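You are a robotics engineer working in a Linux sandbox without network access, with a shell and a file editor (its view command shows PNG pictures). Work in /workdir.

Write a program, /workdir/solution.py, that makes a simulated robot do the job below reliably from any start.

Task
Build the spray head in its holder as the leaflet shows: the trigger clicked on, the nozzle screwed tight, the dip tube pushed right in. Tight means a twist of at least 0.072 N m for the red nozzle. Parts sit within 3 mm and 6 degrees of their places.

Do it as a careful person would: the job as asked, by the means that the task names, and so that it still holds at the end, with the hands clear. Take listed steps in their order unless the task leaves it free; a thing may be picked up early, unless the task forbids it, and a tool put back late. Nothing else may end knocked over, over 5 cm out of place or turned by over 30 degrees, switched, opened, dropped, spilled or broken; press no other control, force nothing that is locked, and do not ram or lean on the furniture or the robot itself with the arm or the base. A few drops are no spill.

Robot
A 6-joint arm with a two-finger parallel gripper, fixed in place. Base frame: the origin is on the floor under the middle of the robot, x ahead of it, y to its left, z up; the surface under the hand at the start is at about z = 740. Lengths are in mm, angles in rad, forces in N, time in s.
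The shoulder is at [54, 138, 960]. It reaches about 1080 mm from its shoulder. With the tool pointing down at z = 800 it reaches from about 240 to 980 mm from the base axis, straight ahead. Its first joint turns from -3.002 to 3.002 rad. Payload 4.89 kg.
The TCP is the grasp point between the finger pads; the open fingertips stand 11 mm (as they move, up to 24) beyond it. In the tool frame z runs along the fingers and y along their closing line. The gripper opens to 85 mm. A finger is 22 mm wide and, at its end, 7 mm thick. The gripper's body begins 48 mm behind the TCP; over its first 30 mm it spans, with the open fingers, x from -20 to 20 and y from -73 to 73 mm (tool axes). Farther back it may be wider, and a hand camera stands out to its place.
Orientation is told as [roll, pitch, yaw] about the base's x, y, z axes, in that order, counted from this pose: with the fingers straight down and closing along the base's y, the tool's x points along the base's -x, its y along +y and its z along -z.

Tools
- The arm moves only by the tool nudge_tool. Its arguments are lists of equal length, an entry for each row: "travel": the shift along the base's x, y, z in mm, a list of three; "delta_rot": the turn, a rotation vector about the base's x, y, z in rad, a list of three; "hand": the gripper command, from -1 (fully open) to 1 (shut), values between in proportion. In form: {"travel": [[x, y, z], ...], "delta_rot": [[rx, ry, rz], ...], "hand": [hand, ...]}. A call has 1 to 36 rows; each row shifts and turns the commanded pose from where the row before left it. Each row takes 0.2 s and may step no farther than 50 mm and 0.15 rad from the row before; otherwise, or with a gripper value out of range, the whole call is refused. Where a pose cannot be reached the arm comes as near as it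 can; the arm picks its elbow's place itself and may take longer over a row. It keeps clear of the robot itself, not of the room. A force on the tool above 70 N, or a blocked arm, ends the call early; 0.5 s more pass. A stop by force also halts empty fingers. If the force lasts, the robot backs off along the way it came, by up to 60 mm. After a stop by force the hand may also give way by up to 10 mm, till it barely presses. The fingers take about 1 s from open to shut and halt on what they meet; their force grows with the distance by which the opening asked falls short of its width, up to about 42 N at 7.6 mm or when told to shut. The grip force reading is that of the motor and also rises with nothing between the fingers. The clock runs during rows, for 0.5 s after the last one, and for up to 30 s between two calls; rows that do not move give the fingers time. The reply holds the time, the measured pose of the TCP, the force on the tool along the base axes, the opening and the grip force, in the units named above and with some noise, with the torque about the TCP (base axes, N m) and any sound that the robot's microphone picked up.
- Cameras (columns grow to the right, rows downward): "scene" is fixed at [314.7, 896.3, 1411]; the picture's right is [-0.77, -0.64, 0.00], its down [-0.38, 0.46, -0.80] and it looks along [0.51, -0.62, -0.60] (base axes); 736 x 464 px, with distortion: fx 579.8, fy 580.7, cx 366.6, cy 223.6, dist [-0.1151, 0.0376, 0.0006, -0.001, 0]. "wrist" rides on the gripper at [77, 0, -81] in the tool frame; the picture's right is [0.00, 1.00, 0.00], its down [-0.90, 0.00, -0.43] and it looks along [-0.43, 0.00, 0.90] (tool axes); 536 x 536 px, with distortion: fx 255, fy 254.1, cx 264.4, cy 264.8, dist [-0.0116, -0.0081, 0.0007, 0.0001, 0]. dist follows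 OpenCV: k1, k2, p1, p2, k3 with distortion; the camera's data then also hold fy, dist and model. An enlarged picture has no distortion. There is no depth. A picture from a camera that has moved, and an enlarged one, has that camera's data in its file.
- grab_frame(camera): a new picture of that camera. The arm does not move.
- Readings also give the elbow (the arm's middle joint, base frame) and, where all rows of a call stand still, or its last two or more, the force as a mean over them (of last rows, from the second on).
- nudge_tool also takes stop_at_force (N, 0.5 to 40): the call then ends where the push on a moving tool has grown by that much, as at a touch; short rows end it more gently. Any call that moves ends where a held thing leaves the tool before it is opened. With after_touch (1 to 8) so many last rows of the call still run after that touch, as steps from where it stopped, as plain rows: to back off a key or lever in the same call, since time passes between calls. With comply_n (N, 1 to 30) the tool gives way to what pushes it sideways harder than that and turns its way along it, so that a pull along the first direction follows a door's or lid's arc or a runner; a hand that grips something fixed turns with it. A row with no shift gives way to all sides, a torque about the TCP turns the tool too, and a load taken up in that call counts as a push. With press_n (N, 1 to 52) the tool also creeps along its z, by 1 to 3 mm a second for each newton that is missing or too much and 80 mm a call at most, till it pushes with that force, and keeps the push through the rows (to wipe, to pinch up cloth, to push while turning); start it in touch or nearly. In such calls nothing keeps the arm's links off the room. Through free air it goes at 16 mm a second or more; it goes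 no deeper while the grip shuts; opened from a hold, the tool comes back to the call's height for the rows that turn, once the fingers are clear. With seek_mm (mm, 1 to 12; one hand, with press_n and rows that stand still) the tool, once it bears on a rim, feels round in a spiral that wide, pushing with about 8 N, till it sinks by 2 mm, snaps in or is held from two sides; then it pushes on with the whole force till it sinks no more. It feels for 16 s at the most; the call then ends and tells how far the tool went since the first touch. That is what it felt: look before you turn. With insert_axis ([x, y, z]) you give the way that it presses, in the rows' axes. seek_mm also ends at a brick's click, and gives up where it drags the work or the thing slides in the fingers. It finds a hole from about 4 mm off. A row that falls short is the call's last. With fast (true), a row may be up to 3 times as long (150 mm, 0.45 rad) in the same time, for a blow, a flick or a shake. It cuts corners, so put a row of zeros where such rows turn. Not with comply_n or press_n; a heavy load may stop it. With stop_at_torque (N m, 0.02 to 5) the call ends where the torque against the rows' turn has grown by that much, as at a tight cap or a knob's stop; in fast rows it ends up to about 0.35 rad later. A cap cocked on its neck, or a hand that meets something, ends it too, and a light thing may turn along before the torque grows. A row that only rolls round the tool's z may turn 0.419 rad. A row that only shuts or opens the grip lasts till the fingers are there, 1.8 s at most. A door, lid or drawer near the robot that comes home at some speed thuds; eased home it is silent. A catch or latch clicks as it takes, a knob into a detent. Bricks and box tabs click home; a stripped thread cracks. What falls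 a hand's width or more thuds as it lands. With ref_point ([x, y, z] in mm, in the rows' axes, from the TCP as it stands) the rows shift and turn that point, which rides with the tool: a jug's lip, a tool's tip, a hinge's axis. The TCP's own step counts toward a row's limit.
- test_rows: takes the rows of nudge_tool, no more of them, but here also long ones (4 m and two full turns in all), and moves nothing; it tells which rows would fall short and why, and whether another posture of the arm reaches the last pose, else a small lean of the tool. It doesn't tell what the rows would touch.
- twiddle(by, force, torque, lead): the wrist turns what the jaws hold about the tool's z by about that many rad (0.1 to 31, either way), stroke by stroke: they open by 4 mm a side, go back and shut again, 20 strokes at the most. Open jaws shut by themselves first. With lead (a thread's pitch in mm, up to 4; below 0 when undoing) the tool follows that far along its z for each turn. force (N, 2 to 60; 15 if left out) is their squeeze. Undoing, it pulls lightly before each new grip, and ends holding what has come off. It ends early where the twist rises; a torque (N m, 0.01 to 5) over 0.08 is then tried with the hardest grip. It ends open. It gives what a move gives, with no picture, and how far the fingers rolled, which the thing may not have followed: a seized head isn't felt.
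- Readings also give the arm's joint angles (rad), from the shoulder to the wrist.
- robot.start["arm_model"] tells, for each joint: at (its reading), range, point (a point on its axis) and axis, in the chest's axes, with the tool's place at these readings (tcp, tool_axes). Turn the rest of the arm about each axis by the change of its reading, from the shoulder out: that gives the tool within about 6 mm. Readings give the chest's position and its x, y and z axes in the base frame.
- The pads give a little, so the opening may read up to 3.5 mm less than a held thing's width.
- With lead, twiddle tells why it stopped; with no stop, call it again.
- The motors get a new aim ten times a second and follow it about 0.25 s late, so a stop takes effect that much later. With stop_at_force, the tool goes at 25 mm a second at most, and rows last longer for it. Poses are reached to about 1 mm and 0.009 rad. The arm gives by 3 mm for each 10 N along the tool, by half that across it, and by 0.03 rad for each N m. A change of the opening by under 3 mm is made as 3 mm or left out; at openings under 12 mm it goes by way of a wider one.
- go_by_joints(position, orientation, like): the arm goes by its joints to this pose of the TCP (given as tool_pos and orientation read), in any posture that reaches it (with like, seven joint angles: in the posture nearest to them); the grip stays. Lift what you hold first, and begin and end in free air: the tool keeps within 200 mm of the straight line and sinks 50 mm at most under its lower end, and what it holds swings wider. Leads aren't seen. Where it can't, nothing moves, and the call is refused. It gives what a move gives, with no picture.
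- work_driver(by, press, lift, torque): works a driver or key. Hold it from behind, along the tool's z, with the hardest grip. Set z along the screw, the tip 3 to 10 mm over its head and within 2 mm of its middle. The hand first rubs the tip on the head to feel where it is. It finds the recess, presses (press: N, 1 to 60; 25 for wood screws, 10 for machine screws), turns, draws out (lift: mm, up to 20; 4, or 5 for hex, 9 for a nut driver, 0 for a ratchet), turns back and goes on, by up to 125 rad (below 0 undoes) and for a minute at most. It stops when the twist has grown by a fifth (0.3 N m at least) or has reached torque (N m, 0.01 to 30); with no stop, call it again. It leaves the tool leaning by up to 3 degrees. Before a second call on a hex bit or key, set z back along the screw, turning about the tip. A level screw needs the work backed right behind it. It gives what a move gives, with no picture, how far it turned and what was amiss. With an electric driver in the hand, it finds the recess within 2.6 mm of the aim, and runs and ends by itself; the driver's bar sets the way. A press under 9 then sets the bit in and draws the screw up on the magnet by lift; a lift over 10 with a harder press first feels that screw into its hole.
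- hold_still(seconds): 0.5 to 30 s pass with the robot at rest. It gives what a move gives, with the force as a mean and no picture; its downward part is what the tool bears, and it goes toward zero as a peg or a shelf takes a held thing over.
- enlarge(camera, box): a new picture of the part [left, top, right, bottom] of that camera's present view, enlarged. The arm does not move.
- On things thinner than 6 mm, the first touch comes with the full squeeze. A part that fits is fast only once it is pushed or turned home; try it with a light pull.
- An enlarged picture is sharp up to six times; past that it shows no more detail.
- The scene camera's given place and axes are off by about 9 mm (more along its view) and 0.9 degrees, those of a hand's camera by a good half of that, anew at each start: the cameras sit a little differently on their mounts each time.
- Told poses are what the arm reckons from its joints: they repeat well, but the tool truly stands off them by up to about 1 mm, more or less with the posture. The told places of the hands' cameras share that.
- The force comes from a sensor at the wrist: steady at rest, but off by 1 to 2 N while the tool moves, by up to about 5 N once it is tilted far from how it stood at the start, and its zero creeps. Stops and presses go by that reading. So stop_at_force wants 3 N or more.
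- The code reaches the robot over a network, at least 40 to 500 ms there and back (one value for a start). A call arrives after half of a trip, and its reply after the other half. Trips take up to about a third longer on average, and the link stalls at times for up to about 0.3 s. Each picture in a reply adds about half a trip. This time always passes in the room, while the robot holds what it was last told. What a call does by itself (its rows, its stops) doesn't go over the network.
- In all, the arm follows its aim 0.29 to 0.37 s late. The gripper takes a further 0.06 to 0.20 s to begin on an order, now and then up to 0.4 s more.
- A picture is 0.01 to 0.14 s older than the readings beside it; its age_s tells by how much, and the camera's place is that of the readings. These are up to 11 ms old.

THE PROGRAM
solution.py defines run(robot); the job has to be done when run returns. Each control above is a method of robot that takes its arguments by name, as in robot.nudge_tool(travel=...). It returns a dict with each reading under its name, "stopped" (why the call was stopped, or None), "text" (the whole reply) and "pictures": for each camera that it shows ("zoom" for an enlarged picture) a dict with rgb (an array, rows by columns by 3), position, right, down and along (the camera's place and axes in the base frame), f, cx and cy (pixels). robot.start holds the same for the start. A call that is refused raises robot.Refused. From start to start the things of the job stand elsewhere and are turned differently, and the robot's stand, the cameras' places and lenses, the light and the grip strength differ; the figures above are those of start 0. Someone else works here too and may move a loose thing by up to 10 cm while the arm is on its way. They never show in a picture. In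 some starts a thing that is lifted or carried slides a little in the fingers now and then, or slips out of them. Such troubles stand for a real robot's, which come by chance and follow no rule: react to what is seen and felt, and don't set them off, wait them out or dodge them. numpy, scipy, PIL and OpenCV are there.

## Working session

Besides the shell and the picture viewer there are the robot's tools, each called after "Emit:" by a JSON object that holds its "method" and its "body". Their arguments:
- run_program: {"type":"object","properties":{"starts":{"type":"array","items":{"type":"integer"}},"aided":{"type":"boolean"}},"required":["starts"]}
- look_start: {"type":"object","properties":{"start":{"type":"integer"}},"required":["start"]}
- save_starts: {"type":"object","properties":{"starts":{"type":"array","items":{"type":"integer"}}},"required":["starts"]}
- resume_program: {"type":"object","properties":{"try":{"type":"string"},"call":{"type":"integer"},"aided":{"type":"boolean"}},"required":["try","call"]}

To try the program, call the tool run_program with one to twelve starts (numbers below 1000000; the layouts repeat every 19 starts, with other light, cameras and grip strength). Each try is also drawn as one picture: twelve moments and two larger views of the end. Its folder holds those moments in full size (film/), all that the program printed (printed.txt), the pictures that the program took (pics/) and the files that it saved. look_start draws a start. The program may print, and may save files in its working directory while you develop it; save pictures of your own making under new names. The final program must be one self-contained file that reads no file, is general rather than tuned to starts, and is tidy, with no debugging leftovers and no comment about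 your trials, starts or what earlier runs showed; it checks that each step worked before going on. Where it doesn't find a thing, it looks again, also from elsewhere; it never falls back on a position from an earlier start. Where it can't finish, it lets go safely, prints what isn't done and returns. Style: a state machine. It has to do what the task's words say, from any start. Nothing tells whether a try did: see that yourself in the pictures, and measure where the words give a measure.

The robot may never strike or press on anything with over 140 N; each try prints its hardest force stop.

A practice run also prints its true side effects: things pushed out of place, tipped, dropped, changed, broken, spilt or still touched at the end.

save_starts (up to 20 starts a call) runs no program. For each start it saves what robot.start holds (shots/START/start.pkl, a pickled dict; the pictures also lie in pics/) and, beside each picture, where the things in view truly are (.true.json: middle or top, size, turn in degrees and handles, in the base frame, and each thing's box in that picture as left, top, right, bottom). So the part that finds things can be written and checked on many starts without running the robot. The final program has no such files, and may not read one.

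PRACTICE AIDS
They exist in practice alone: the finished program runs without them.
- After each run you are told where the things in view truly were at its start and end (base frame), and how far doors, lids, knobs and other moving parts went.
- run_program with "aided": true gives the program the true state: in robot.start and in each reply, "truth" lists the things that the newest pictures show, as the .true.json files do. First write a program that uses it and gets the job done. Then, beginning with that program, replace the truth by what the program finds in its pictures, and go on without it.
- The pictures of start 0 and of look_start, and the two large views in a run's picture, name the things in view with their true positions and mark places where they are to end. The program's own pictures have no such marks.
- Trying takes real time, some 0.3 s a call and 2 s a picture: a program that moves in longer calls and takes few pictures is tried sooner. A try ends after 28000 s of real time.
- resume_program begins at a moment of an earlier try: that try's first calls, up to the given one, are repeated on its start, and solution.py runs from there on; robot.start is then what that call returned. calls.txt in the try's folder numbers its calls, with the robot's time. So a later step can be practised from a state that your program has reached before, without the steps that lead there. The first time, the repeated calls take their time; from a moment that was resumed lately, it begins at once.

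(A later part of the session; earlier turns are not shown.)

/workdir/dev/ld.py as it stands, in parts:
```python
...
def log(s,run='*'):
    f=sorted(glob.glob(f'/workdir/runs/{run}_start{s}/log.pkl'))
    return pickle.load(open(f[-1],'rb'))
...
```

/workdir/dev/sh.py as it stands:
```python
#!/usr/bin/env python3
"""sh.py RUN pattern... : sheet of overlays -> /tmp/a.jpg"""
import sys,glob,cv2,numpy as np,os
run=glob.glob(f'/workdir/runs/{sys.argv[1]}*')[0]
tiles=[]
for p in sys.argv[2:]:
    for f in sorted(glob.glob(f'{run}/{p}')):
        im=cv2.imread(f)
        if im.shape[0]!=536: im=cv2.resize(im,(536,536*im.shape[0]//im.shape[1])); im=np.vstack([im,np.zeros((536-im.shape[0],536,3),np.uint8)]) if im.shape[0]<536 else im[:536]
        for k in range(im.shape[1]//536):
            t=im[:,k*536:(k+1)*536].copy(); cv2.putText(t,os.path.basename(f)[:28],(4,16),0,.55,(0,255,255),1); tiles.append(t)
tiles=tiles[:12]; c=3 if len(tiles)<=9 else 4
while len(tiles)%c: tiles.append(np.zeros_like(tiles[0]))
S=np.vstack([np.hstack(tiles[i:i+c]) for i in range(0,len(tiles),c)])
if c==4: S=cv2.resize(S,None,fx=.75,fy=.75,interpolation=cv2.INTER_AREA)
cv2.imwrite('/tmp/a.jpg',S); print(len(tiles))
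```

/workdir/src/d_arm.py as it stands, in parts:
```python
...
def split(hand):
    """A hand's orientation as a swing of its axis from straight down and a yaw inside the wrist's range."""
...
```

```bash
cd /workdir; for s in 6 21 23; do echo ==== $s; grep -n "STATE find tube" runs/016_start$s/printed.txt | head -1; sed -n '/STATE find tube/,$p' runs/016_start$s/printed.txt | cut -c1-220 | head -70; done
```

```text
==== 6
168:[271] STATE find tube t=479
[271] STATE find tube t=479
[278] study tube [] ['0.81/-0.03/-2.8', '0.71/0.03/0.0', '0.79/-0.03/-3.3']
[278]   levelled [639.19 196.74 751.73] x->120.6 z[-0.99  -0.142  0.027] middle [563.98 185.97 753.77] TRUE [541.0, 182.0, 754.0] yaw -172.0 tilt 2
[278] STATE plan tube t=486
[278] plan True 3 6.9 15 [588.29 189.45 773.89] x->-171.9 z[-0.027 -0.004 -1.   ] 5.56 [-20.77  -0.    52.  ] x->109.0 z[1. 0. 0.]
[278] STATE pick tube t=486
[281] confirm tube False 0.74 [-2.42 -0.53  0.  ] 0.001
[281] line up [-2.42 -0.56  0.  ] [ 0. -0.  0.]
[283] confirm tube False 0.8 [-1.5  -0.06  0.  ] 0.0
[283] line up [-1.5  -0.08  0.  ] [-0. -0.  0.]
[285] confirm tube False 0.73 [1.59 0.12 0.  ] -0.001
[285] line up [1.58 0.17 0.  ] [ 0. -0. -0.]
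[289] gripped 5.9 35.4 [ 0.2 -2.4  0.5] [-0.05, 0.03, 0.09]
[290] STATE carry tube t=502
[293] in hand tube 0.66 [ 1.78  0.29 -0.  ] [-0.01  0.    0.02]
[293] in hand tube 0.7 [-0.23  0.04  0.39] [0.01 0.19 0.01]
[293] confirm holder False 0.66 [ 0.01  0.07 -0.  ] -0.003
[293] line up [-1.21 -1.29  0.  ] [0.   0.   0.01]
[295] in hand tube 0.64 [ 1.37 -0.05  0.  ] [0.01 0.   0.  ]
[295] in hand tube 0.57 [ 5.88 -0.31  3.91] [ 0.01  0.07 -0.01]
[295] confirm holder False 0.51 [ 0.86  0.17 -0.  ] 0.007
[295] line up [-0.47 -0.32 -0.  ] [-0.01 -0.01  0.01]
[297] STATE insert tube t=519
[299] insert 0 0 False out 2.885 [ 2.4 -1.1  0.7]
[299] STATE push_tube tube t=524
[301] press [-0.4 -0.3  0. ] -0.279 [ 2.2 -1.3  0.6] [-0.03, -0.12, -0.16] 5.9
[302] press [-1.6 -1.1  0.2] -0.9 [ 1.  -0.7  0.6] [-0.04, -0.11, -0.09] 5.9
[303] press [-1.6 -1.2  0.2] -1.261 [ 0.7 -0.9  0.6] [-0.03, -0.08, -0.1] 5.9
[304] press [-2.5 -1.9  0.4] -0.607 [ 1.  -0.2  0.4] [-0.06, -0.02, -0.07] 5.9
[305] press [-3.3 -2.3  0.2] -0.221 [ 2.2 -1.2  0.2] [-0.07, 0.01, -0.16] 5.9
[306] press [-4.1 -3.1  0.3] -0.436 [ 1.5 -0.6  0. ] [-0.05, 0.01, -0.1] 5.9
[307] press [-4.1 -3.2  0.3] -0.666 [ 1.  -0.3  0.3] [-0.08, 0.0, -0.09] 5.9
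[308] press [-5.2 -4.2  0.3] -0.409 [1.1 0.  0. ] [-0.1, 0.06, -0.07] 5.9
[309] press [-5.2 -4.2  0.3] -0.571 [0.9 0.  0. ] [-0.11, 0.04, -0.07] 5.9
[310] press [-6.4 -4.9  0.4] -0.711 [ 0.8 -0.1  0.1] [-0.05, 0.01, -0.06] 5.9
[311] press [-6.4 -4.9  0.4] -0.792 [ 0.7 -0.1  0.1] [-0.06, 0.01, -0.06] 5.9
[312] press [-7.4 -5.8  0.3] -1.138 [0.2 0.  0. ] [-0.08, -0.09, -0.04] 5.9
[313] press [-8.2 -6.5  0.4] -1.175 [ 0.3 -0.2  0.1] [-0.04, 0.02, -0.04] 5.9
[314] press [-8.7 -7.   0.6] -1.557 [-0.1 -0.3  0.8] [0.0, -0.03, -0.02] 5.9
[315] press [-9.5 -7.4  0.5] -1.499 [-0.1 -0.2  0.6] [-0.03, -0.02, -0.05] 5.9
[316] press [-9.4 -7.3  0.5] -0.859 [0.4 0.2 0.4] [-0.07, 0.03, -0.03] 5.9
[317] press [-10.8  -8.1   0.7] -0.616 [0.7 0.2 0.2] [-0.03, -0.01, -0.05] 5.9
[318] press [-11.   -9.1   0.4] -0.877 [-0.2  1.   0.2] [-0.04, 0.01, -0.02] 5.9
[319] clicked False -11.384
[319] STATE release tube t=547
[322] STATE inspect tube t=553
[328] AFTER tube 0.844 [-0.34 -0.15  0.41] x->0.2 z[0.001 0.002 1.   ] TRUE [680.0, 383.0, 789.0] yaw 36.0 tilt 20 TRUE [592.0, 320.0, 809.0] yaw 34.0 tilt 0
[328] STATE finish  t=563
done: the spray head is built
==== 21
147:[243] STATE find tube t=445
[243] STATE find tube t=445
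[250] study tube [] ['0.95/-0.08/0.5', '0.82/0.07/1.7', '0.96/-0.08/0.5', '0.79/0.08/2.3', '0.93/-0.08/0.7', '0.80/0.06/0.8', '0.80/0.08/2.2']
[250]   levelled [622.55   8.86 758.43] x->-113.2 z[-0.504  0.86  -0.077] middle [584.27  74.25 752.6 ] TRUE [584.0, 75.0, 752.0] yaw 120.0 tilt 74
[250] STATE plan tube t=452
[250] plan True 3 6.31 15 [595.55  54.98 775.15] x->120.3 z[ 0.039 -0.066 -0.997] 6.068 [-20.77  -0.    52.  ] x->139.8 z[1. 0. 0.]
[250] STATE pick tube t=452
[253] confirm tube False 0.97 [-0.45  0.54  0.  ] -0.0
[253] line up [-0.45  0.54  0.  ] [-0. -0. -0.]
[257] gripped 5.9 38.2 [-0.4 -0.1 -0.5] [-0.03, -0.04, -0.01]
[258] STATE carry tube t=468
[260]   stopped: stopped in row 3: the force on the tool changed by as much as was asked; the commanded pose now lies on the row's line, as far along as the tool got
[262]   stopped: stopped in row 3: the force on the tool changed by as much as was asked; the commanded pose now lies on the row's line, as far along as the tool got
[264]   stopped: stopped in row 3: the force on the tool changed by as much as was asked; the commanded pose now lies on the row's line, as far along as the tool got
[266]   stopped: stopped in row 3: the force on the tool changed by as much as was asked; the commanded pose now lies on the row's line, as far along as the tool got
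setback: the tube met something above its seat
[267] STATE recover tube t=484
[269] STATE find tube t=490
[276] study holder [] ['0.51/1.00/-0.0', '0.89/1.00/-0.0', '0.50/1.00/-0.0', '0.89/1.00/-0.0', '0.92/1.00/1.0']
[276]   levelled [736.3  359.75 749.59] x->93.5 z[-0.  0.  1.] middle [736.3  359.75 772.49] TRUE [735.0, 361.0, 772.0] yaw 94.0 tilt 0
[276] STATE replan tube t=498
[276] STATE carry tube t=498
[278]   stopped: stopped in row 5: the force on the tool changed by as much as was asked; the commanded pose now lies on the row's line, as far along as the tool got
setback: the tube met something above its seat
[280] STATE recover tube t=510
[281] STATE find tube t=515
[288] study holder [] ['0.47/1.00/-0.0', '0.80/1.00/-0.0', '0.47/1.00/-0.0', '0.80/1.00/-0.0', '0.47/1.00/-0.0', '0.80/1.00/-0.0', '0.82/1.00/0.9']
[288]   levelled [736.31 359.61 750.06] x->93.5 z[-0.  0.  1.] middle [736.31 359.61 772.96] TRUE [735.0, 361.0, 772.0] yaw 94.0 tilt 0
[288] STATE replan tube t=524
[288] STATE put_down tube t=524
[290] in hand tube 0.87 [2.6  0.03 0.  ] [-0.   -0.    0.01]
[290] in hand tube 0.97 [-0.1  -0.05  1.49] [-0.01 -0.1   0.  ]
[290] line up [-0.2   2.6  -0.07] [-0.   -0.    0.01]
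[292] in hand tube 0.86 [-0.05 -0.1   0.  ] [-0. -0.  0.]
[292] in hand tube 0.98 [-2.58 -0.08  1.45] [-0.  -0.1 -0. ]
[292] line up [ 0.03 -0.43 -1.15] [-0.1  -0.   -0.01]
[294] in hand tube 0.99 [-0.01  0.01 -0.  ] [ 0. -0. -0.]
[294] in hand tube 0.99 [-0.04 -0.12  2.55] [-0.    0.04  0.  ]
[294] line up [ 0.03 -0.01  0.  ] [-0.  0. -0.]
[296]   stopped: stopped in row 10: the force on the tool changed by as much as was asked; the commanded pose now lies on the row's line, as far along as the tool got
[298] put down [ 0.28 -0.21  1.8 ]
[301] STATE find tube t=547
[308] study tube [] ['0.95/0.02/2.3', '0.79/-0.03/-1.1', '0.95/0.02/2.3']
[308]   levelled [631.95 419.56 754.36] x->-172.7 z[ 0.004 -1.     0.024] middle [632.22 343.58 756.17] TRUE [631.0, 345.0, 754.0] yaw -90.0 tilt 67
[308] STATE plan tube t=555
[308] plan True 3 6.332 15 [632.13 368.07 776.35] x->-89.8 z[ 0.    -0.024 -1.   ] 6.069 [-20.77  -0.    52.  ] x->117.8 z[1. 0. 0.]
[308] STATE pick tube t=555
[311] confirm tube False 0.97 [-0.35 -0.7  -0.  ] -0.0
[311] line up [-0.36 -0.7  -0.  ] [-0. -0. -0.]
[315] gripped 5.9 38.1 [-0.7  0.4 -0.1] [-0.09, -0.12, 0.0]
[316] STATE carry tube t=570
[320] in hand tube 0.96 [-1.7   0.09  0.  ] [0. 0. 0.]
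[320] in hand tube 0.93 [-6.16 -0.03 -3.43] [0.01 0.16 0.  ]
[320] confirm holder False 0.88 [-0.57 -0.47 -0.  ] -0.019
[320] line up [ 0.05  1.27 -0.  ] [ 0.   -0.   -0.02]
[322] in hand tube 0.77 [-0.05  0.28  0.  ] [0.01 0.   0.  ]
[322] in hand tube 0.9 [-3.78 -0.1  -2.73] [-0.01  0.12  0.  ]
[322] confirm holder False 0.9 [-0.16  1.26 -0.  ] 0.007
[322] line up [-0.42  7.23 -0.72] [-0.12  0.    0.01]
[324] in hand tube 0.89 [-3.07 -0.34 -0.  ] [-0. -0. -0.]
[324] in hand tube 0.91 [-4.96 -0.24 -1.62] [ 0.    0.07 -0.  ]
[324] confirm holder False 1.0 [ 0.18 -1.97  0.  ] 0.012
[324] line up [-0.31  1.06 -0.36] [-0.    0.    0.01]
[326]   stopped: stopped in row 10: the force on the tool changed by as much as was asked; the commanded pose now lies on the row's line, as far along as the tool got
setback: the tube met something above its seat
[328] STATE recover tube t=592
[330] STATE find tube t=598
[337] study holder [] ['0.87/1.00/1.4']
[337]   levelled [736.33 359.67 749.72] x->93.5 z[-0.  0.  1.] middle [736.33 359.67 772.62] TRUE [735.0, 361.0, 772.0] yaw 94.0 tilt 0
[337] STATE replan tube t=607
[337] STATE carry tube t=607
==== 23
158:[249] STATE find tube t=452
[249] STATE find tube t=452
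[256] study tube [] ['0.78/0.00/-1.5', '0.95/-0.00/2.0', '0.94/-0.00/2.0']
[256]   levelled [593.31 152.28 753.7 ] x->-74.6 z[-0.996  0.086 -0.004] middle [517.6  158.85 753.39] TRUE [517.0, 158.0, 752.0] yaw 175.0 tilt 0
[256] STATE plan tube t=460
[256] plan False 13 6.914 15 [498.59 160.5  774.07] x->175.0 z[ 0.004 -0.    -1.   ] 6.144 [711.53 137.5  774.97] x->-90.0 z[-0.    -0.026 -1.   ]
[256] STATE pick tube t=460
[259] confirm tube False 0.92 [-1.3  -0.07  0.  ] -0.0
[259] line up [-1.3  -0.04 -0.  ] [-0. -0. -0.]
[261] confirm tube False 0.94 [ 0.28 -0.15  0.  ] -0.0
[261] line up [ 0.28 -0.14 -0.  ] [-0. -0. -0.]
[265] gripped 5.9 31.9 [ 0.2 -0.1  0.2] [0.02, 0.03, 0.0]
[266] STATE put_down tube t=476
[268] in hand tube 0.9 [ 1.07 -0.03 -0.  ] [0. 0. 0.]
[268] in hand tube 0.92 [-1.14 -0.    1.84] [-0.01 -0.02  0.  ]
[268] line up [ 0.04  1.07 -0.03] [ 0.  0. -0.]
[270]   stopped: stopped in row 11: the force on the tool changed by as much as was asked; the commanded pose now lies on the row's line, as far along as the tool got
[272] put down [ 0.07 -0.67  1.38]
[275] STATE find tube t=493
[282] study tube [] ['0.95/0.02/1.0', '0.96/0.02/1.0', '0.66/0.00/-8.0', '0.66/0.01/-8.0', '0.95/0.02/1.0']
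[282]   levelled [712.32 233.96 753.02] x->-21.2 z[-0.001 -1.     0.024] middle [712.27 157.98 754.81] TRUE [711.0, 157.0, 754.0] yaw -90.0 tilt 2
[282] STATE plan tube t=501
[282] plan True 4 6.112 15 [712.27 169.47 775.31] x->90.0 z[-0.    -0.024 -1.   ] 6.428 [-20.77  -0.    65.  ] x->-25.1 z[1. 0. 0.]
[282] STATE pick tube t=501
[285] confirm tube False 0.95 [-0.42 -0.22 -0.  ] -0.001
[285] line up [-0.49 -0.22 -0.  ] [-0.  0. -0.]
[289] gripped 5.9 31.8 [-0.1  0.5  0.2] [-0.06, 0.0, 0.0]
[290] STATE carry tube t=517
[294] in hand tube 0.15 [-0.19  0.32 -0.  ] [ 0.   -0.    0.02]
[294] in hand tube 0.03 [-6.21  0.11 -6.31] [-0.01  0.19  0.03]
setback: the tube has slid in the fingers
[294] STATE recover tube t=529
[296] STATE find tube t=535
[303] study holder [] ['0.53/1.00/-0.0', '0.87/1.00/-0.0', '0.53/1.00/-0.0', '0.68/1.00/-0.0', '0.87/1.00/0.6']
[303]   levelled [622.05 343.21 749.04] x->88.8 z[-0. -0.  1.] middle [622.05 343.21 771.94] TRUE [621.0, 342.0, 772.0] yaw 89.0 tilt 0
[303] STATE replan tube t=543
[303] STATE carry tube t=543
[306] in hand tube 0.09 [-0.94  0.17 -0.  ] [0.01 0.   0.01]
[306] in hand tube 0.18 [-6.11  0.17 -5.31] [0.01 0.19 0.01]
setback: the tube has slid in the fingers
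[306] STATE recover tube t=552
[307] STATE find tube t=558
[314] study holder [] ['0.51/1.00/-0.0', '0.85/1.00/-0.0', '0.50/1.00/-0.0', '0.85/1.00/-0.0', '0.87/1.00/0.3']
[314]   levelled [622.04 343.1  749.49] x->88.8 z[-0. -0.  1.] middle [622.04 343.1  772.39] TRUE [621.0, 342.0, 772.0] yaw 89.0 tilt 0
[314] STATE replan tube t=565
[314] STATE put_down tube t=565
[316] in hand tube 0.61 [ 0.95 -0.13  0.  ] [ 0.    0.   -0.01]
[316] in hand tube 0.96 [-3.07 -0.05 -1.72] [ 0.    0.19 -0.  ]
[316] line up [-0.02 -6.33 -4.93] [ 0.19  0.   -0.  ]
[318] in hand tube 0.97 [ 0.07 -0.17 -0.  ] [ 0.01 -0.    0.  ]
[318] in hand tube 0.94 [ 2.4   0.1  -3.04] [-0.01  0.01  0.  ]
[318] line up [0.04 0.07 0.02] [0.   0.01 0.  ]
[320]   stopped: stopped in row 6: the force on the tool changed by as much as was asked; the commanded pose now lies on the row's line, as far along as the tool got
[322] put down [0.27 0.53 6.16]
[325] STATE find tube t=586
[332] study tube [] ['0.94/0.03/0.4', '0.95/0.03/0.4', '0.95/0.03/0.4', '0.95/0.03/0.4', '0.79/-0.04/-3.7', '0.76/-0.04/-3.6', '0.96/0.03/0.3']
[332]   levelled [712.24 153.73 752.  ] x->98.0 z[-0.006  0.999  0.031] middle [711.79 229.69 754.39] TRUE [711.0, 228.0, 754.0] yaw 90.0 tilt 2
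[332] STATE plan tube t=595
[332] plan True 4 6.175 15 [711.86 218.04 774.8 ] x->-89.7 z[-0.     0.031 -1.   ] 6.427 [-20.77  -0.    65.  ] x->-33.0 z[1. 0. 0.]
[332] STATE pick tube t=595
[335] confirm tube False 0.94 [-0.98  0.6   0.  ] -0.0
[335] line up [-0.96  0.6   0.  ] [-0. -0. -0.]
[339] gripped 5.6 32.5 [0.3 0.3 0.2] [-0.02, 0.03, 0.0]
[340] STATE carry tube t=611
[343] in hand tube 0.04 [-1.74  0.16 -0.  ] [-0.   -0.    0.02]
[343] in hand tube 0.13 [-6.62  0.23 -6.24] [-0.    0.22  0.01]
setback: the tube has slid in the fingers
[343] STATE recover tube t=618
[345] STATE find tube t=625
[352] study holder [] ['0.51/1.00/-0.0', '0.84/1.00/-0.0', '0.51/1.00/-0.0', '0.84/1.00/-0.0', '0.87/1.00/0.8']
[352]   levelled [622.06 343.   749.51] x->88.7 z[-0. -0.  1.] middle [622.06 343.   772.41] TRUE [621.0, 342.0, 772.0] yaw 89.0 tilt 0
```

```bash
cd /workdir; ls runs/016_start23 | tr '\n' ' '; python3 dev/sh.py 016_start23 'ov*_294_*' 'ov*_306_*' 'ov*_316_*' 'ov*_318_*'; cp /tmp/a.jpg /tmp/b.jpg;  python3 dev/sh.py 016_start21 'ov*_320_*' 'ov*_322_*' 'ov*_324_*'; cp /tmp/a.jpg /tmp/c.jpg; python3 dev/sh.py 016_start6 'ov*_293_*' 'ov*_295_*' 'ov*_300_*' 'ov*_328_*'
```

```text
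calls.txt film film.png log.pkl ov001_24_holder.jpg ov002_31_body.jpg ov003_34_confirmbody.jpg ov004_42_handbody.jpg ov005_42_confirmholder.jpg ov006_67_afterbody.jpg ov007_74_spring.jpg ov008_77_confirmspring.jpg ov009_85_handspring.jpg ov010_85_confirmbody.jpg ov011_98_afterspring.jpg ov012_105_piston.jpg ov013_108_confirmpiston.jpg ov014_116_handpiston.jpg ov015_116_confirmbody.jpg ov016_118_handpiston.jpg ov017_118_confirmbody.jpg ov018_132_afterpiston.jpg ov019_139_trigger.jpg ov020_142_confirmtrigger.jpg ov021_150_handtrigger.jpg ov022_150_confirmbody.jpg ov023_152_handtrigger.jpg ov024_152_confirmbody.jpg ov025_154_handtrigger.jpg ov026_154_confirmbody.jpg ov027_181_aftertrigger.jpg ov028_188_pin.jpg ov029_191_confirmpin.jpg ov030_199_handpin.jpg ov031_199_confirmbody.jpg ov032_201_handpin.jpg ov033_201_confirmbody.jpg ov034_216_afterpin.jpg ov035_223_nozzle.jpg ov036_226_confirmnozzle.jpg ov037_234_handnozzle.jpg ov038_234_confirmbody.jpg ov039_249_afternozzle.jpg ov040_256_tube.jpg ov041_259_confirmtube.jpg ov042_261_confirmtube.jpg ov043_268_handtube.jpg ov044_282_tube.jpg ov045_285_confirmtube.jpg ov046_294_handtube.jpg ov047_303_holder.jpg ov048_306_handtube.jpg ov049_314_holder.jpg ov050_316_handtube.jpg ov051_318_handtube.jpg ov052_332_tube.jpg ov053_335_confirmtube.jpg ov054_343_handtube.jpg ov055_352_holder.jpg ov056_355_handtube.jpg ov057_363_holder.jpg ov058_375_holder.jpg ov059_377_handtube.jpg ov060_379_handtube.jpg ov061_393_tube.jpg ov062_396_confirmtube.jpg ov063_404_handtube.jpg ov064_413_holder.jpg ov065_416_handtube.jpg ov066_424_holder.jpg ov067_426_handtube.jpg ov068_428_handtube.jpg ov069_442_tube.jpg ov070_445_confirmtube.jpg ov071_453_handtube.jpg ov072_462_holder.jpg ov073_465_handtube.jpg ov074_473_holder.jpg ov075_475_handtube.jpg ov076_477_handtube.jpg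 ov077_491_tube.jpg ov078_494_confirmtube.jpg ov079_503_tube.jpg ov080_506_confirmtube.jpg ov081_516_handtube.jpg ov082_516_confirmholder.jpg ov083_518_handtube.jpg ov084_527_holder.jpg ov085_539_holder.jpg ov086_541_handtube.jpg ov087_543_handtube.jpg ov088_557_tube.jpg ov089_560_confirmtube.jpg ov090_568_handtube.jpg pics printed.txt solution.py states.pkl 6
6
9
```

View /tmp/b.jpg

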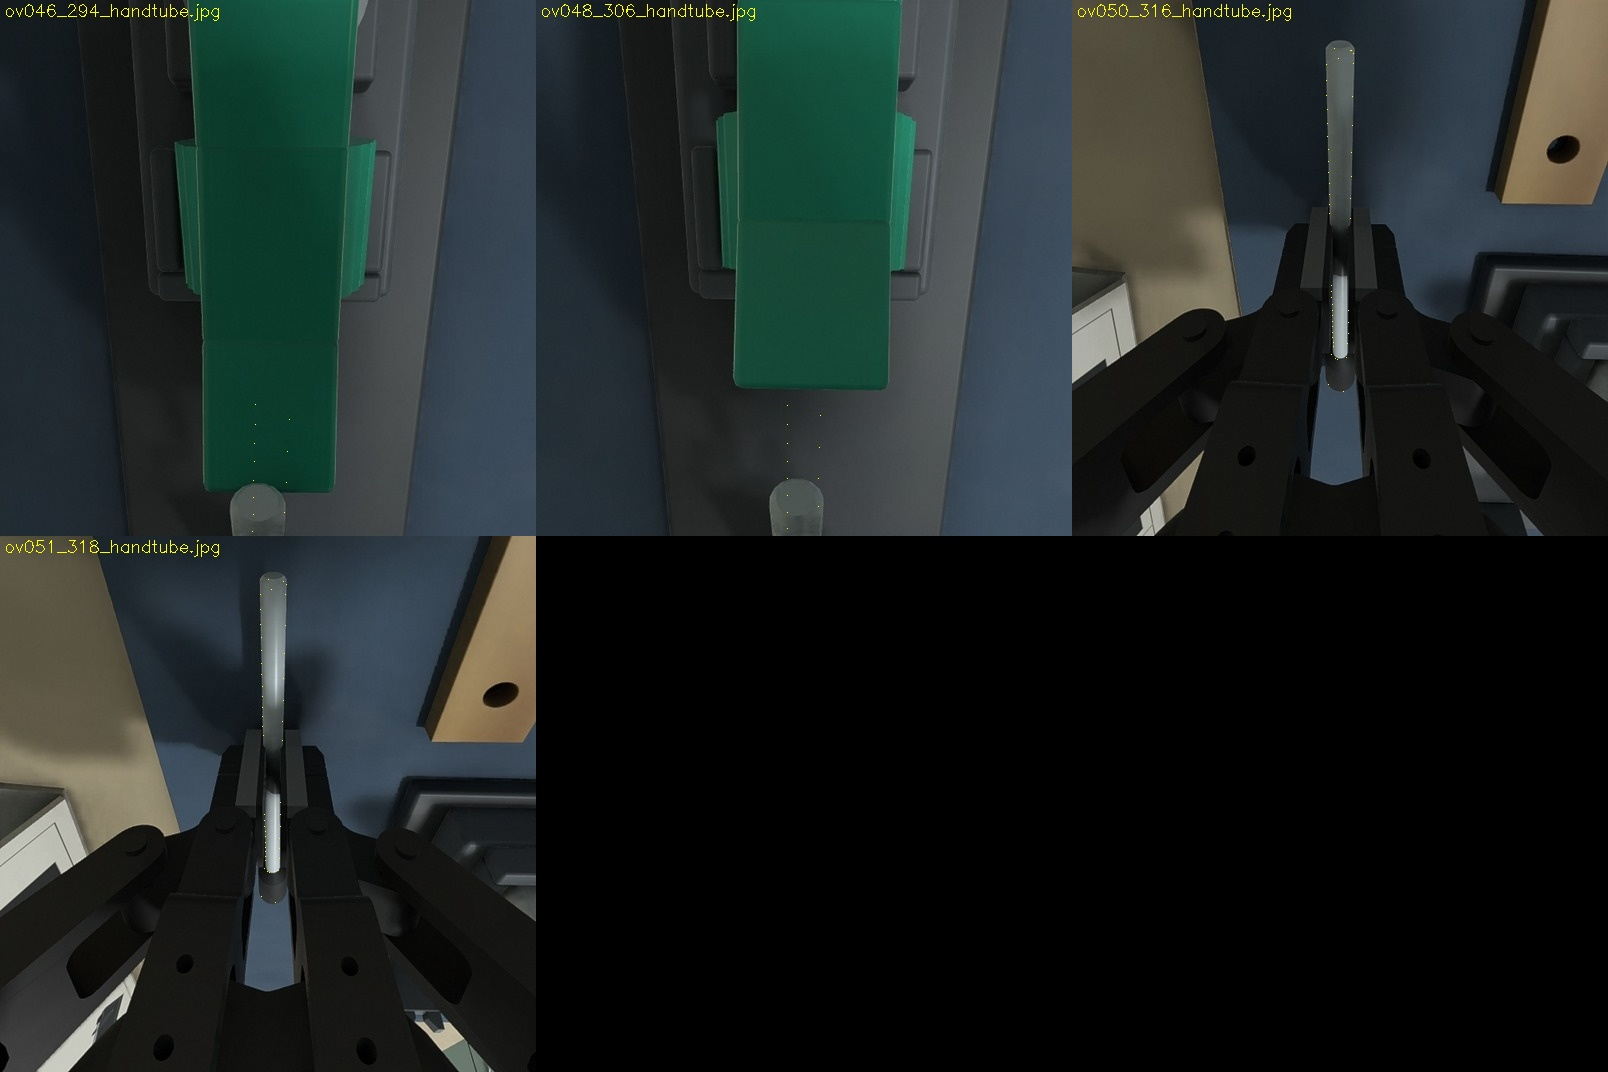

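View /tmp/a.jpg

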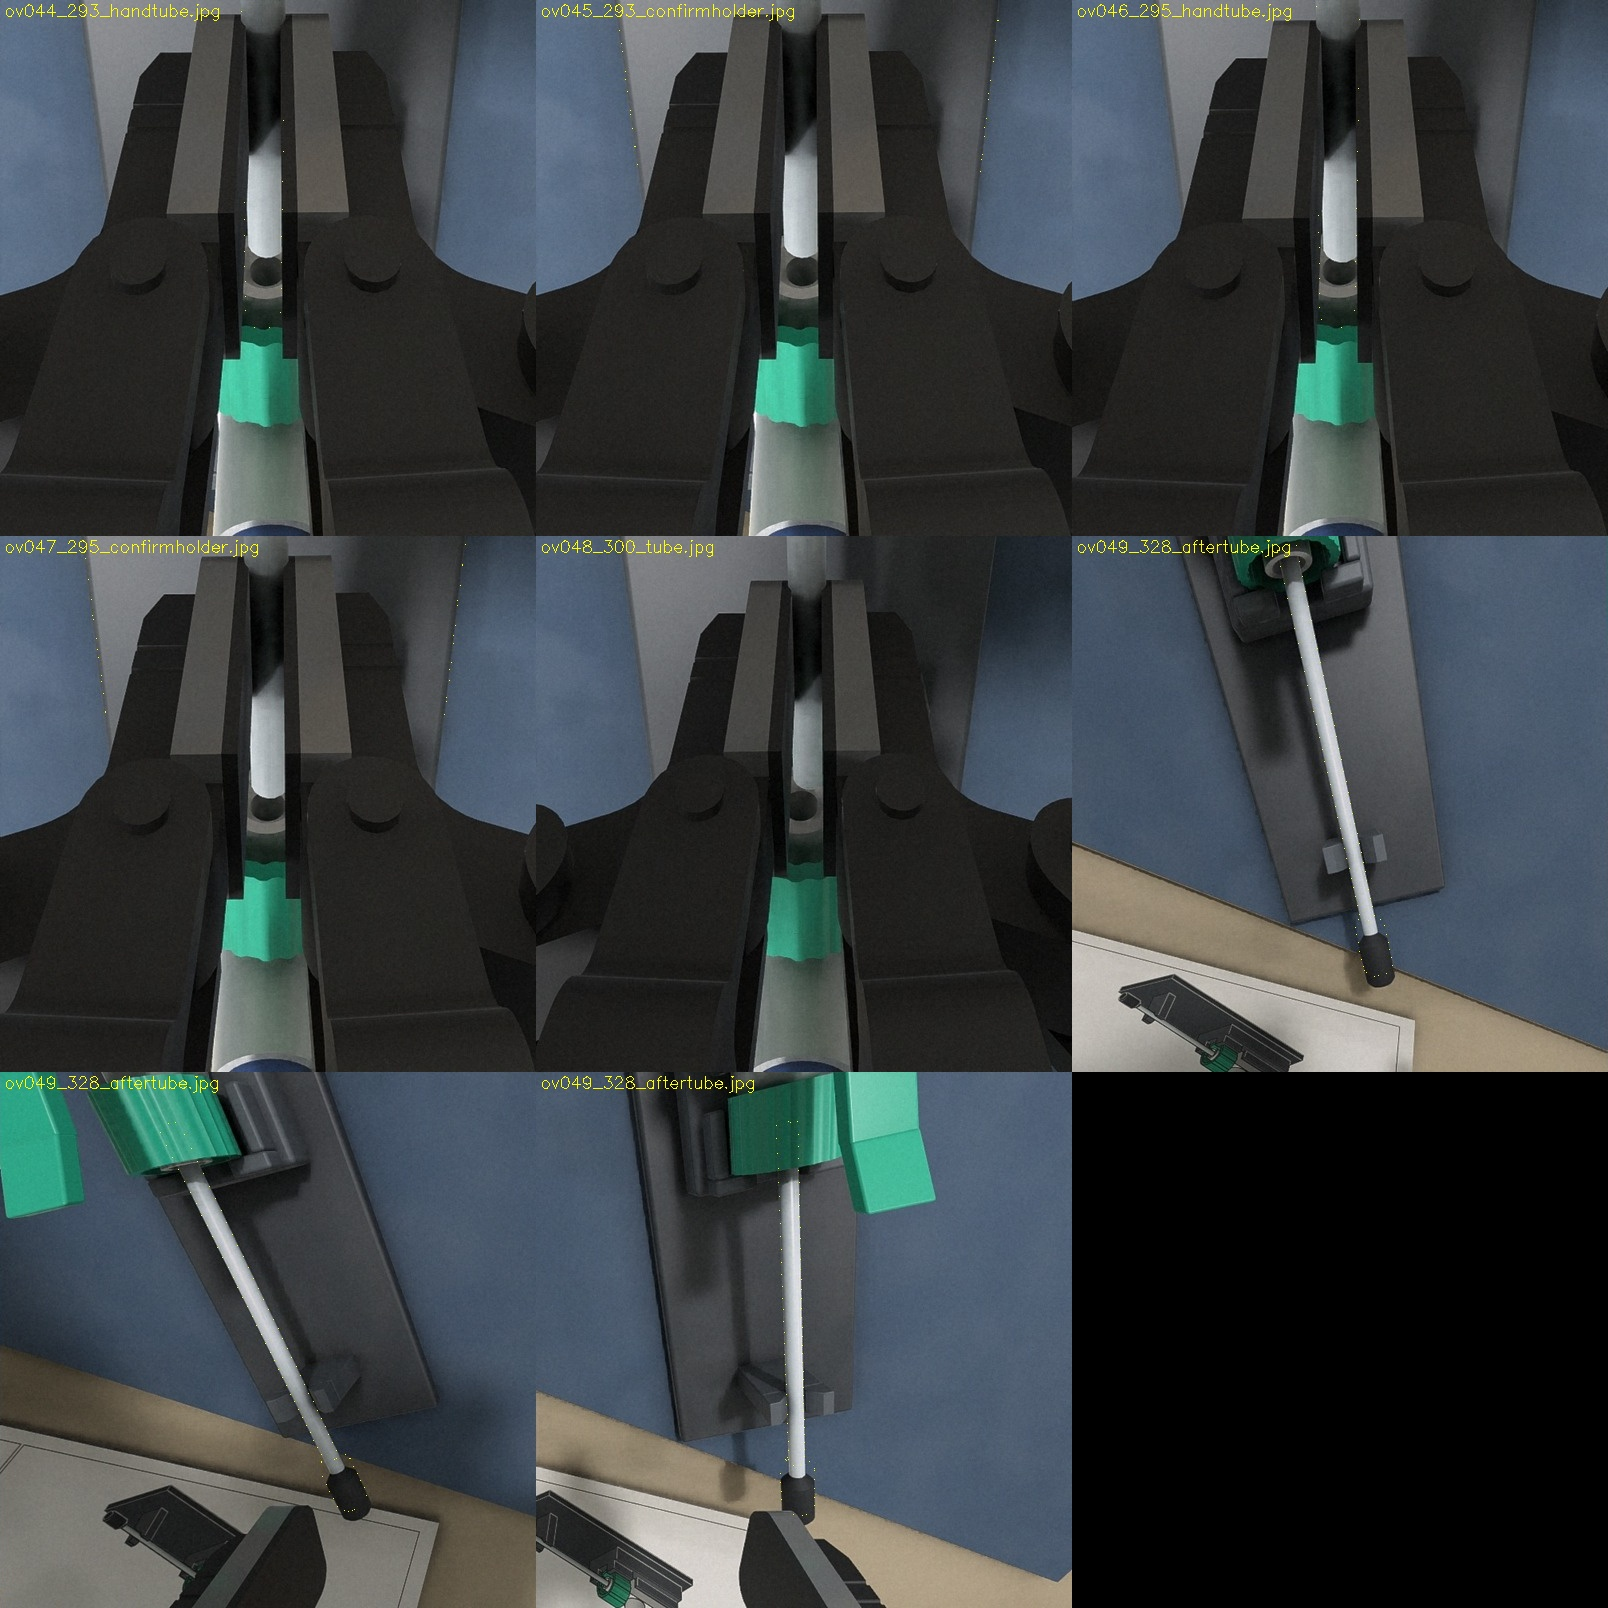

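```bash
cd /workdir; python3 dev/sh.py 016_start6 'ov*_278_*' 'ov*_281_*' 'ov*_283_*' 'ov*_285_*'; cat dev/ld.py; python3 - <<'E'
import pickle,numpy as np
L=pickle.load(open('runs/016_start6/log.pkl','rb'))
for i in (0,272,273,275,277,278,281,293,300,320,324,326,328):
    if i<len(L):
        t=L[i][2].get('truth') or []
        print(i,L[i][0],[(x['name'],x['centre'],x['yaw'],x['tilt']) for x in t if x['name'].split()[-1] in('tube','body','holder')])
print([x for x in L[-1][2]['truth'] if 'tube' in x['name']])
E
tail -30 runs/016_start6/printed.txt | cut -c1-400
```

```text
6
import pickle,glob,sys,os,numpy as np,cv2
sys.path.insert(0,'/workdir/dev')
def lib(*parts):
    ns={}
    src=''.join(open(f).read() for f in sorted(glob.glob('/workdir/src/*.py')) if not parts or os.path.basename(f)[0] in parts)
    open('/tmp/lib_all.py','w').write(src)
    exec(compile(src,'/tmp/lib_all.py','exec'),ns); return ns
def log(s,run='*'):
    f=sorted(glob.glob(f'/workdir/runs/{run}_start{s}/log.pkl'))
    return pickle.load(open(f[-1],'rb'))
def survey(s): return log(s,'00[67]')
def tagged(L,tag):
    out=[]
    for i,(n,k,r) in enumerate(L):
        if n=='note' and k['tag']==tag and i+1<len(L) and L[i+1][0]=='enlarge': out.append((k,{**[x[2] for x in L[:i] if x[2] and 'tool_pos' in x[2]][-1],**L[i+1][2]}))
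    return out
0 start [('spray head holder', [634.0, 350.0, 772.0], 36.0, 0), ('pump body', [639.0, 610.0, 785.0], 179.0, 0), ('white dip tube', [541.0, 182.0, 754.0], -172.0, 2)]
272 nudge_tool [('spray head holder', [634.0, 351.0, 772.0], 36.0, 0), ('pump body', [592.0, 321.0, 809.0], 37.0, 0), ('white dip tube', [541.0, 182.0, 754.0], -172.0, 2)]
273 enlarge [('spray head holder', [634.0, 351.0, 772.0], 36.0, 0), ('pump body', [592.0, 321.0, 809.0], 37.0, 0), ('white dip tube', [541.0, 182.0, 754.0], -172.0, 2)]
275 nudge_tool [('spray head holder', [634.0, 351.0, 772.0], 36.0, 0), ('pump body', [592.0, 321.0, 809.0], 37.0, 0), ('white dip tube', [541.0, 182.0, 754.0], -172.0, 2)]
277 nudge_tool [('spray head holder', [634.0, 351.0, 772.0], 36.0, 0), ('pump body', [592.0, 321.0, 809.0], 37.0, 0), ('white dip tube', [541.0, 182.0, 754.0], -172.0, 2)]
278 enlarge [('spray head holder', [634.0, 351.0, 772.0], 36.0, 0), ('pump body', [592.0, 321.0, 809.0], 37.0, 0), ('white dip tube', [541.0, 182.0, 754.0], -172.0, 2)]
281 enlarge [('spray head holder', [634.0, 351.0, 772.0], 36.0, 0), ('pump body', [592.0, 321.0, 809.0], 37.0, 0), ('white dip tube', [541.0, 182.0, 754.0], -172.0, 2)]
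293 enlarge [('spray head holder', [634.0, 351.0, 772.0], 36.0, 0), ('pump body', [592.0, 321.0, 809.0], 37.0, 0), ('white dip tube', [704.0, 402.0, 804.0], 36.0, 4)]
300 enlarge [('spray head holder', [634.0, 351.0, 772.0], 36.0, 0), ('pump body', [592.0, 321.0, 809.0], 37.0, 0), ('white dip tube', [691.0, 392.0, 790.0], 37.0, 4)]
320 nudge_tool [('spray head holder', [634.0, 351.0, 772.0], 36.0, 0), ('pump body', [592.0, 320.0, 809.0], 34.0, 0), ('white dip tube', [680.0, 383.0, 789.0], 36.0, 20)]
324 enlarge [('spray head holder', [634.0, 351.0, 772.0], 36.0, 0), ('pump body', [592.0, 320.0, 809.0], 34.0, 0), ('white dip tube', [680.0, 383.0, 789.0], 36.0, 20)]
326 enlarge [('spray head holder', [634.0, 351.0, 772.0], 36.0, 0), ('pump body', [592.0, 320.0, 809.0], 34.0, 0), ('white dip tube', [680.0, 383.0, 789.0], 36.0, 20)]
328 enlarge [('spray head holder', [634.0, 351.0, 772.0], 36.0, 0), ('pump body', [592.0, 320.0, 809.0], 34.0, 0), ('white dip tube', [680.0, 383.0, 789.0], 36.0, 20)]
[{'name': 'white dip tube', 'centre': [680.0, 383.0, 789.0], 'size': [152.0, 13.0, 13.0], 'yaw': 36.0, 'tilt': 20, 'foot_top_z': [781.0, 798.0]}]
[295] in hand tube 0.57 [ 5.88 -0.31  3.91] [ 0.01  0.07 -0.01]
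[295] confirm holder False 0.51 [ 0.86  0.17 -0.  ] 0.007
[295] line up [-0.47 -0.32 -0.  ] [-0.01 -0.01  0.01]
[297] STATE insert tube t=519
[299] insert 0 0 False out 2.885 [ 2.4 -1.1  0.7]
[299] STATE push_tube tube t=524
[301] press [-0.4 -0.3  0. ] -0.279 [ 2.2 -1.3  0.6] [-0.03, -0.12, -0.16] 5.9
[302] press [-1.6 -1.1  0.2] -0.9 [ 1.  -0.7  0.6] [-0.04, -0.11, -0.09] 5.9
[303] press [-1.6 -1.2  0.2] -1.261 [ 0.7 -0.9  0.6] [-0.03, -0.08, -0.1] 5.9
[304] press [-2.5 -1.9  0.4] -0.607 [ 1.  -0.2  0.4] [-0.06, -0.02, -0.07] 5.9
[305] press [-3.3 -2.3  0.2] -0.221 [ 2.2 -1.2  0.2] [-0.07, 0.01, -0.16] 5.9
[306] press [-4.1 -3.1  0.3] -0.436 [ 1.5 -0.6  0. ] [-0.05, 0.01, -0.1] 5.9
[307] press [-4.1 -3.2  0.3] -0.666 [ 1.  -0.3  0.3] [-0.08, 0.0, -0.09] 5.9
[308] press [-5.2 -4.2  0.3] -0.409 [1.1 0.  0. ] [-0.1, 0.06, -0.07] 5.9
[309] press [-5.2 -4.2  0.3] -0.571 [0.9 0.  0. ] [-0.11, 0.04, -0.07] 5.9
[310] press [-6.4 -4.9  0.4] -0.711 [ 0.8 -0.1  0.1] [-0.05, 0.01, -0.06] 5.9
[311] press [-6.4 -4.9  0.4] -0.792 [ 0.7 -0.1  0.1] [-0.06, 0.01, -0.06] 5.9
[312] press [-7.4 -5.8  0.3] -1.138 [0.2 0.  0. ] [-0.08, -0.09, -0.04] 5.9
[313] press [-8.2 -6.5  0.4] -1.175 [ 0.3 -0.2  0.1] [-0.04, 0.02, -0.04] 5.9
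[314] press [-8.7 -7.   0.6] -1.557 [-0.1 -0.3  0.8] [0.0, -0.03, -0.02] 5.9
[315] press [-9.5 -7.4  0.5] -1.499 [-0.1 -0.2  0.6] [-0.03, -0.02, -0.05] 5.9
[316] press [-9.4 -7.3  0.5] -0.859 [0.4 0.2 0.4] [-0.07, 0.03, -0.03] 5.9
[317] press [-10.8  -8.1   0.7] -0.616 [0.7 0.2 0.2] [-0.03, -0.01, -0.05] 5.9
[318] press [-11.   -9.1   0.4] -0.877 [-0.2  1.   0.2] [-0.04, 0.01, -0.02] 5.9
[319] clicked False -11.384
[319] STATE release tube t=547
[322] STATE inspect tube t=553
[328] AFTER tube 0.844 [-0.34 -0.15  0.41] x->0.2 z[0.001 0.002 1.   ] TRUE [680.0, 383.0, 789.0] yaw 36.0 tilt 20 TRUE [592.0, 320.0, 809.0] yaw 34.0 tilt 0
[328] STATE finish  t=563
done: the spray head is built
```

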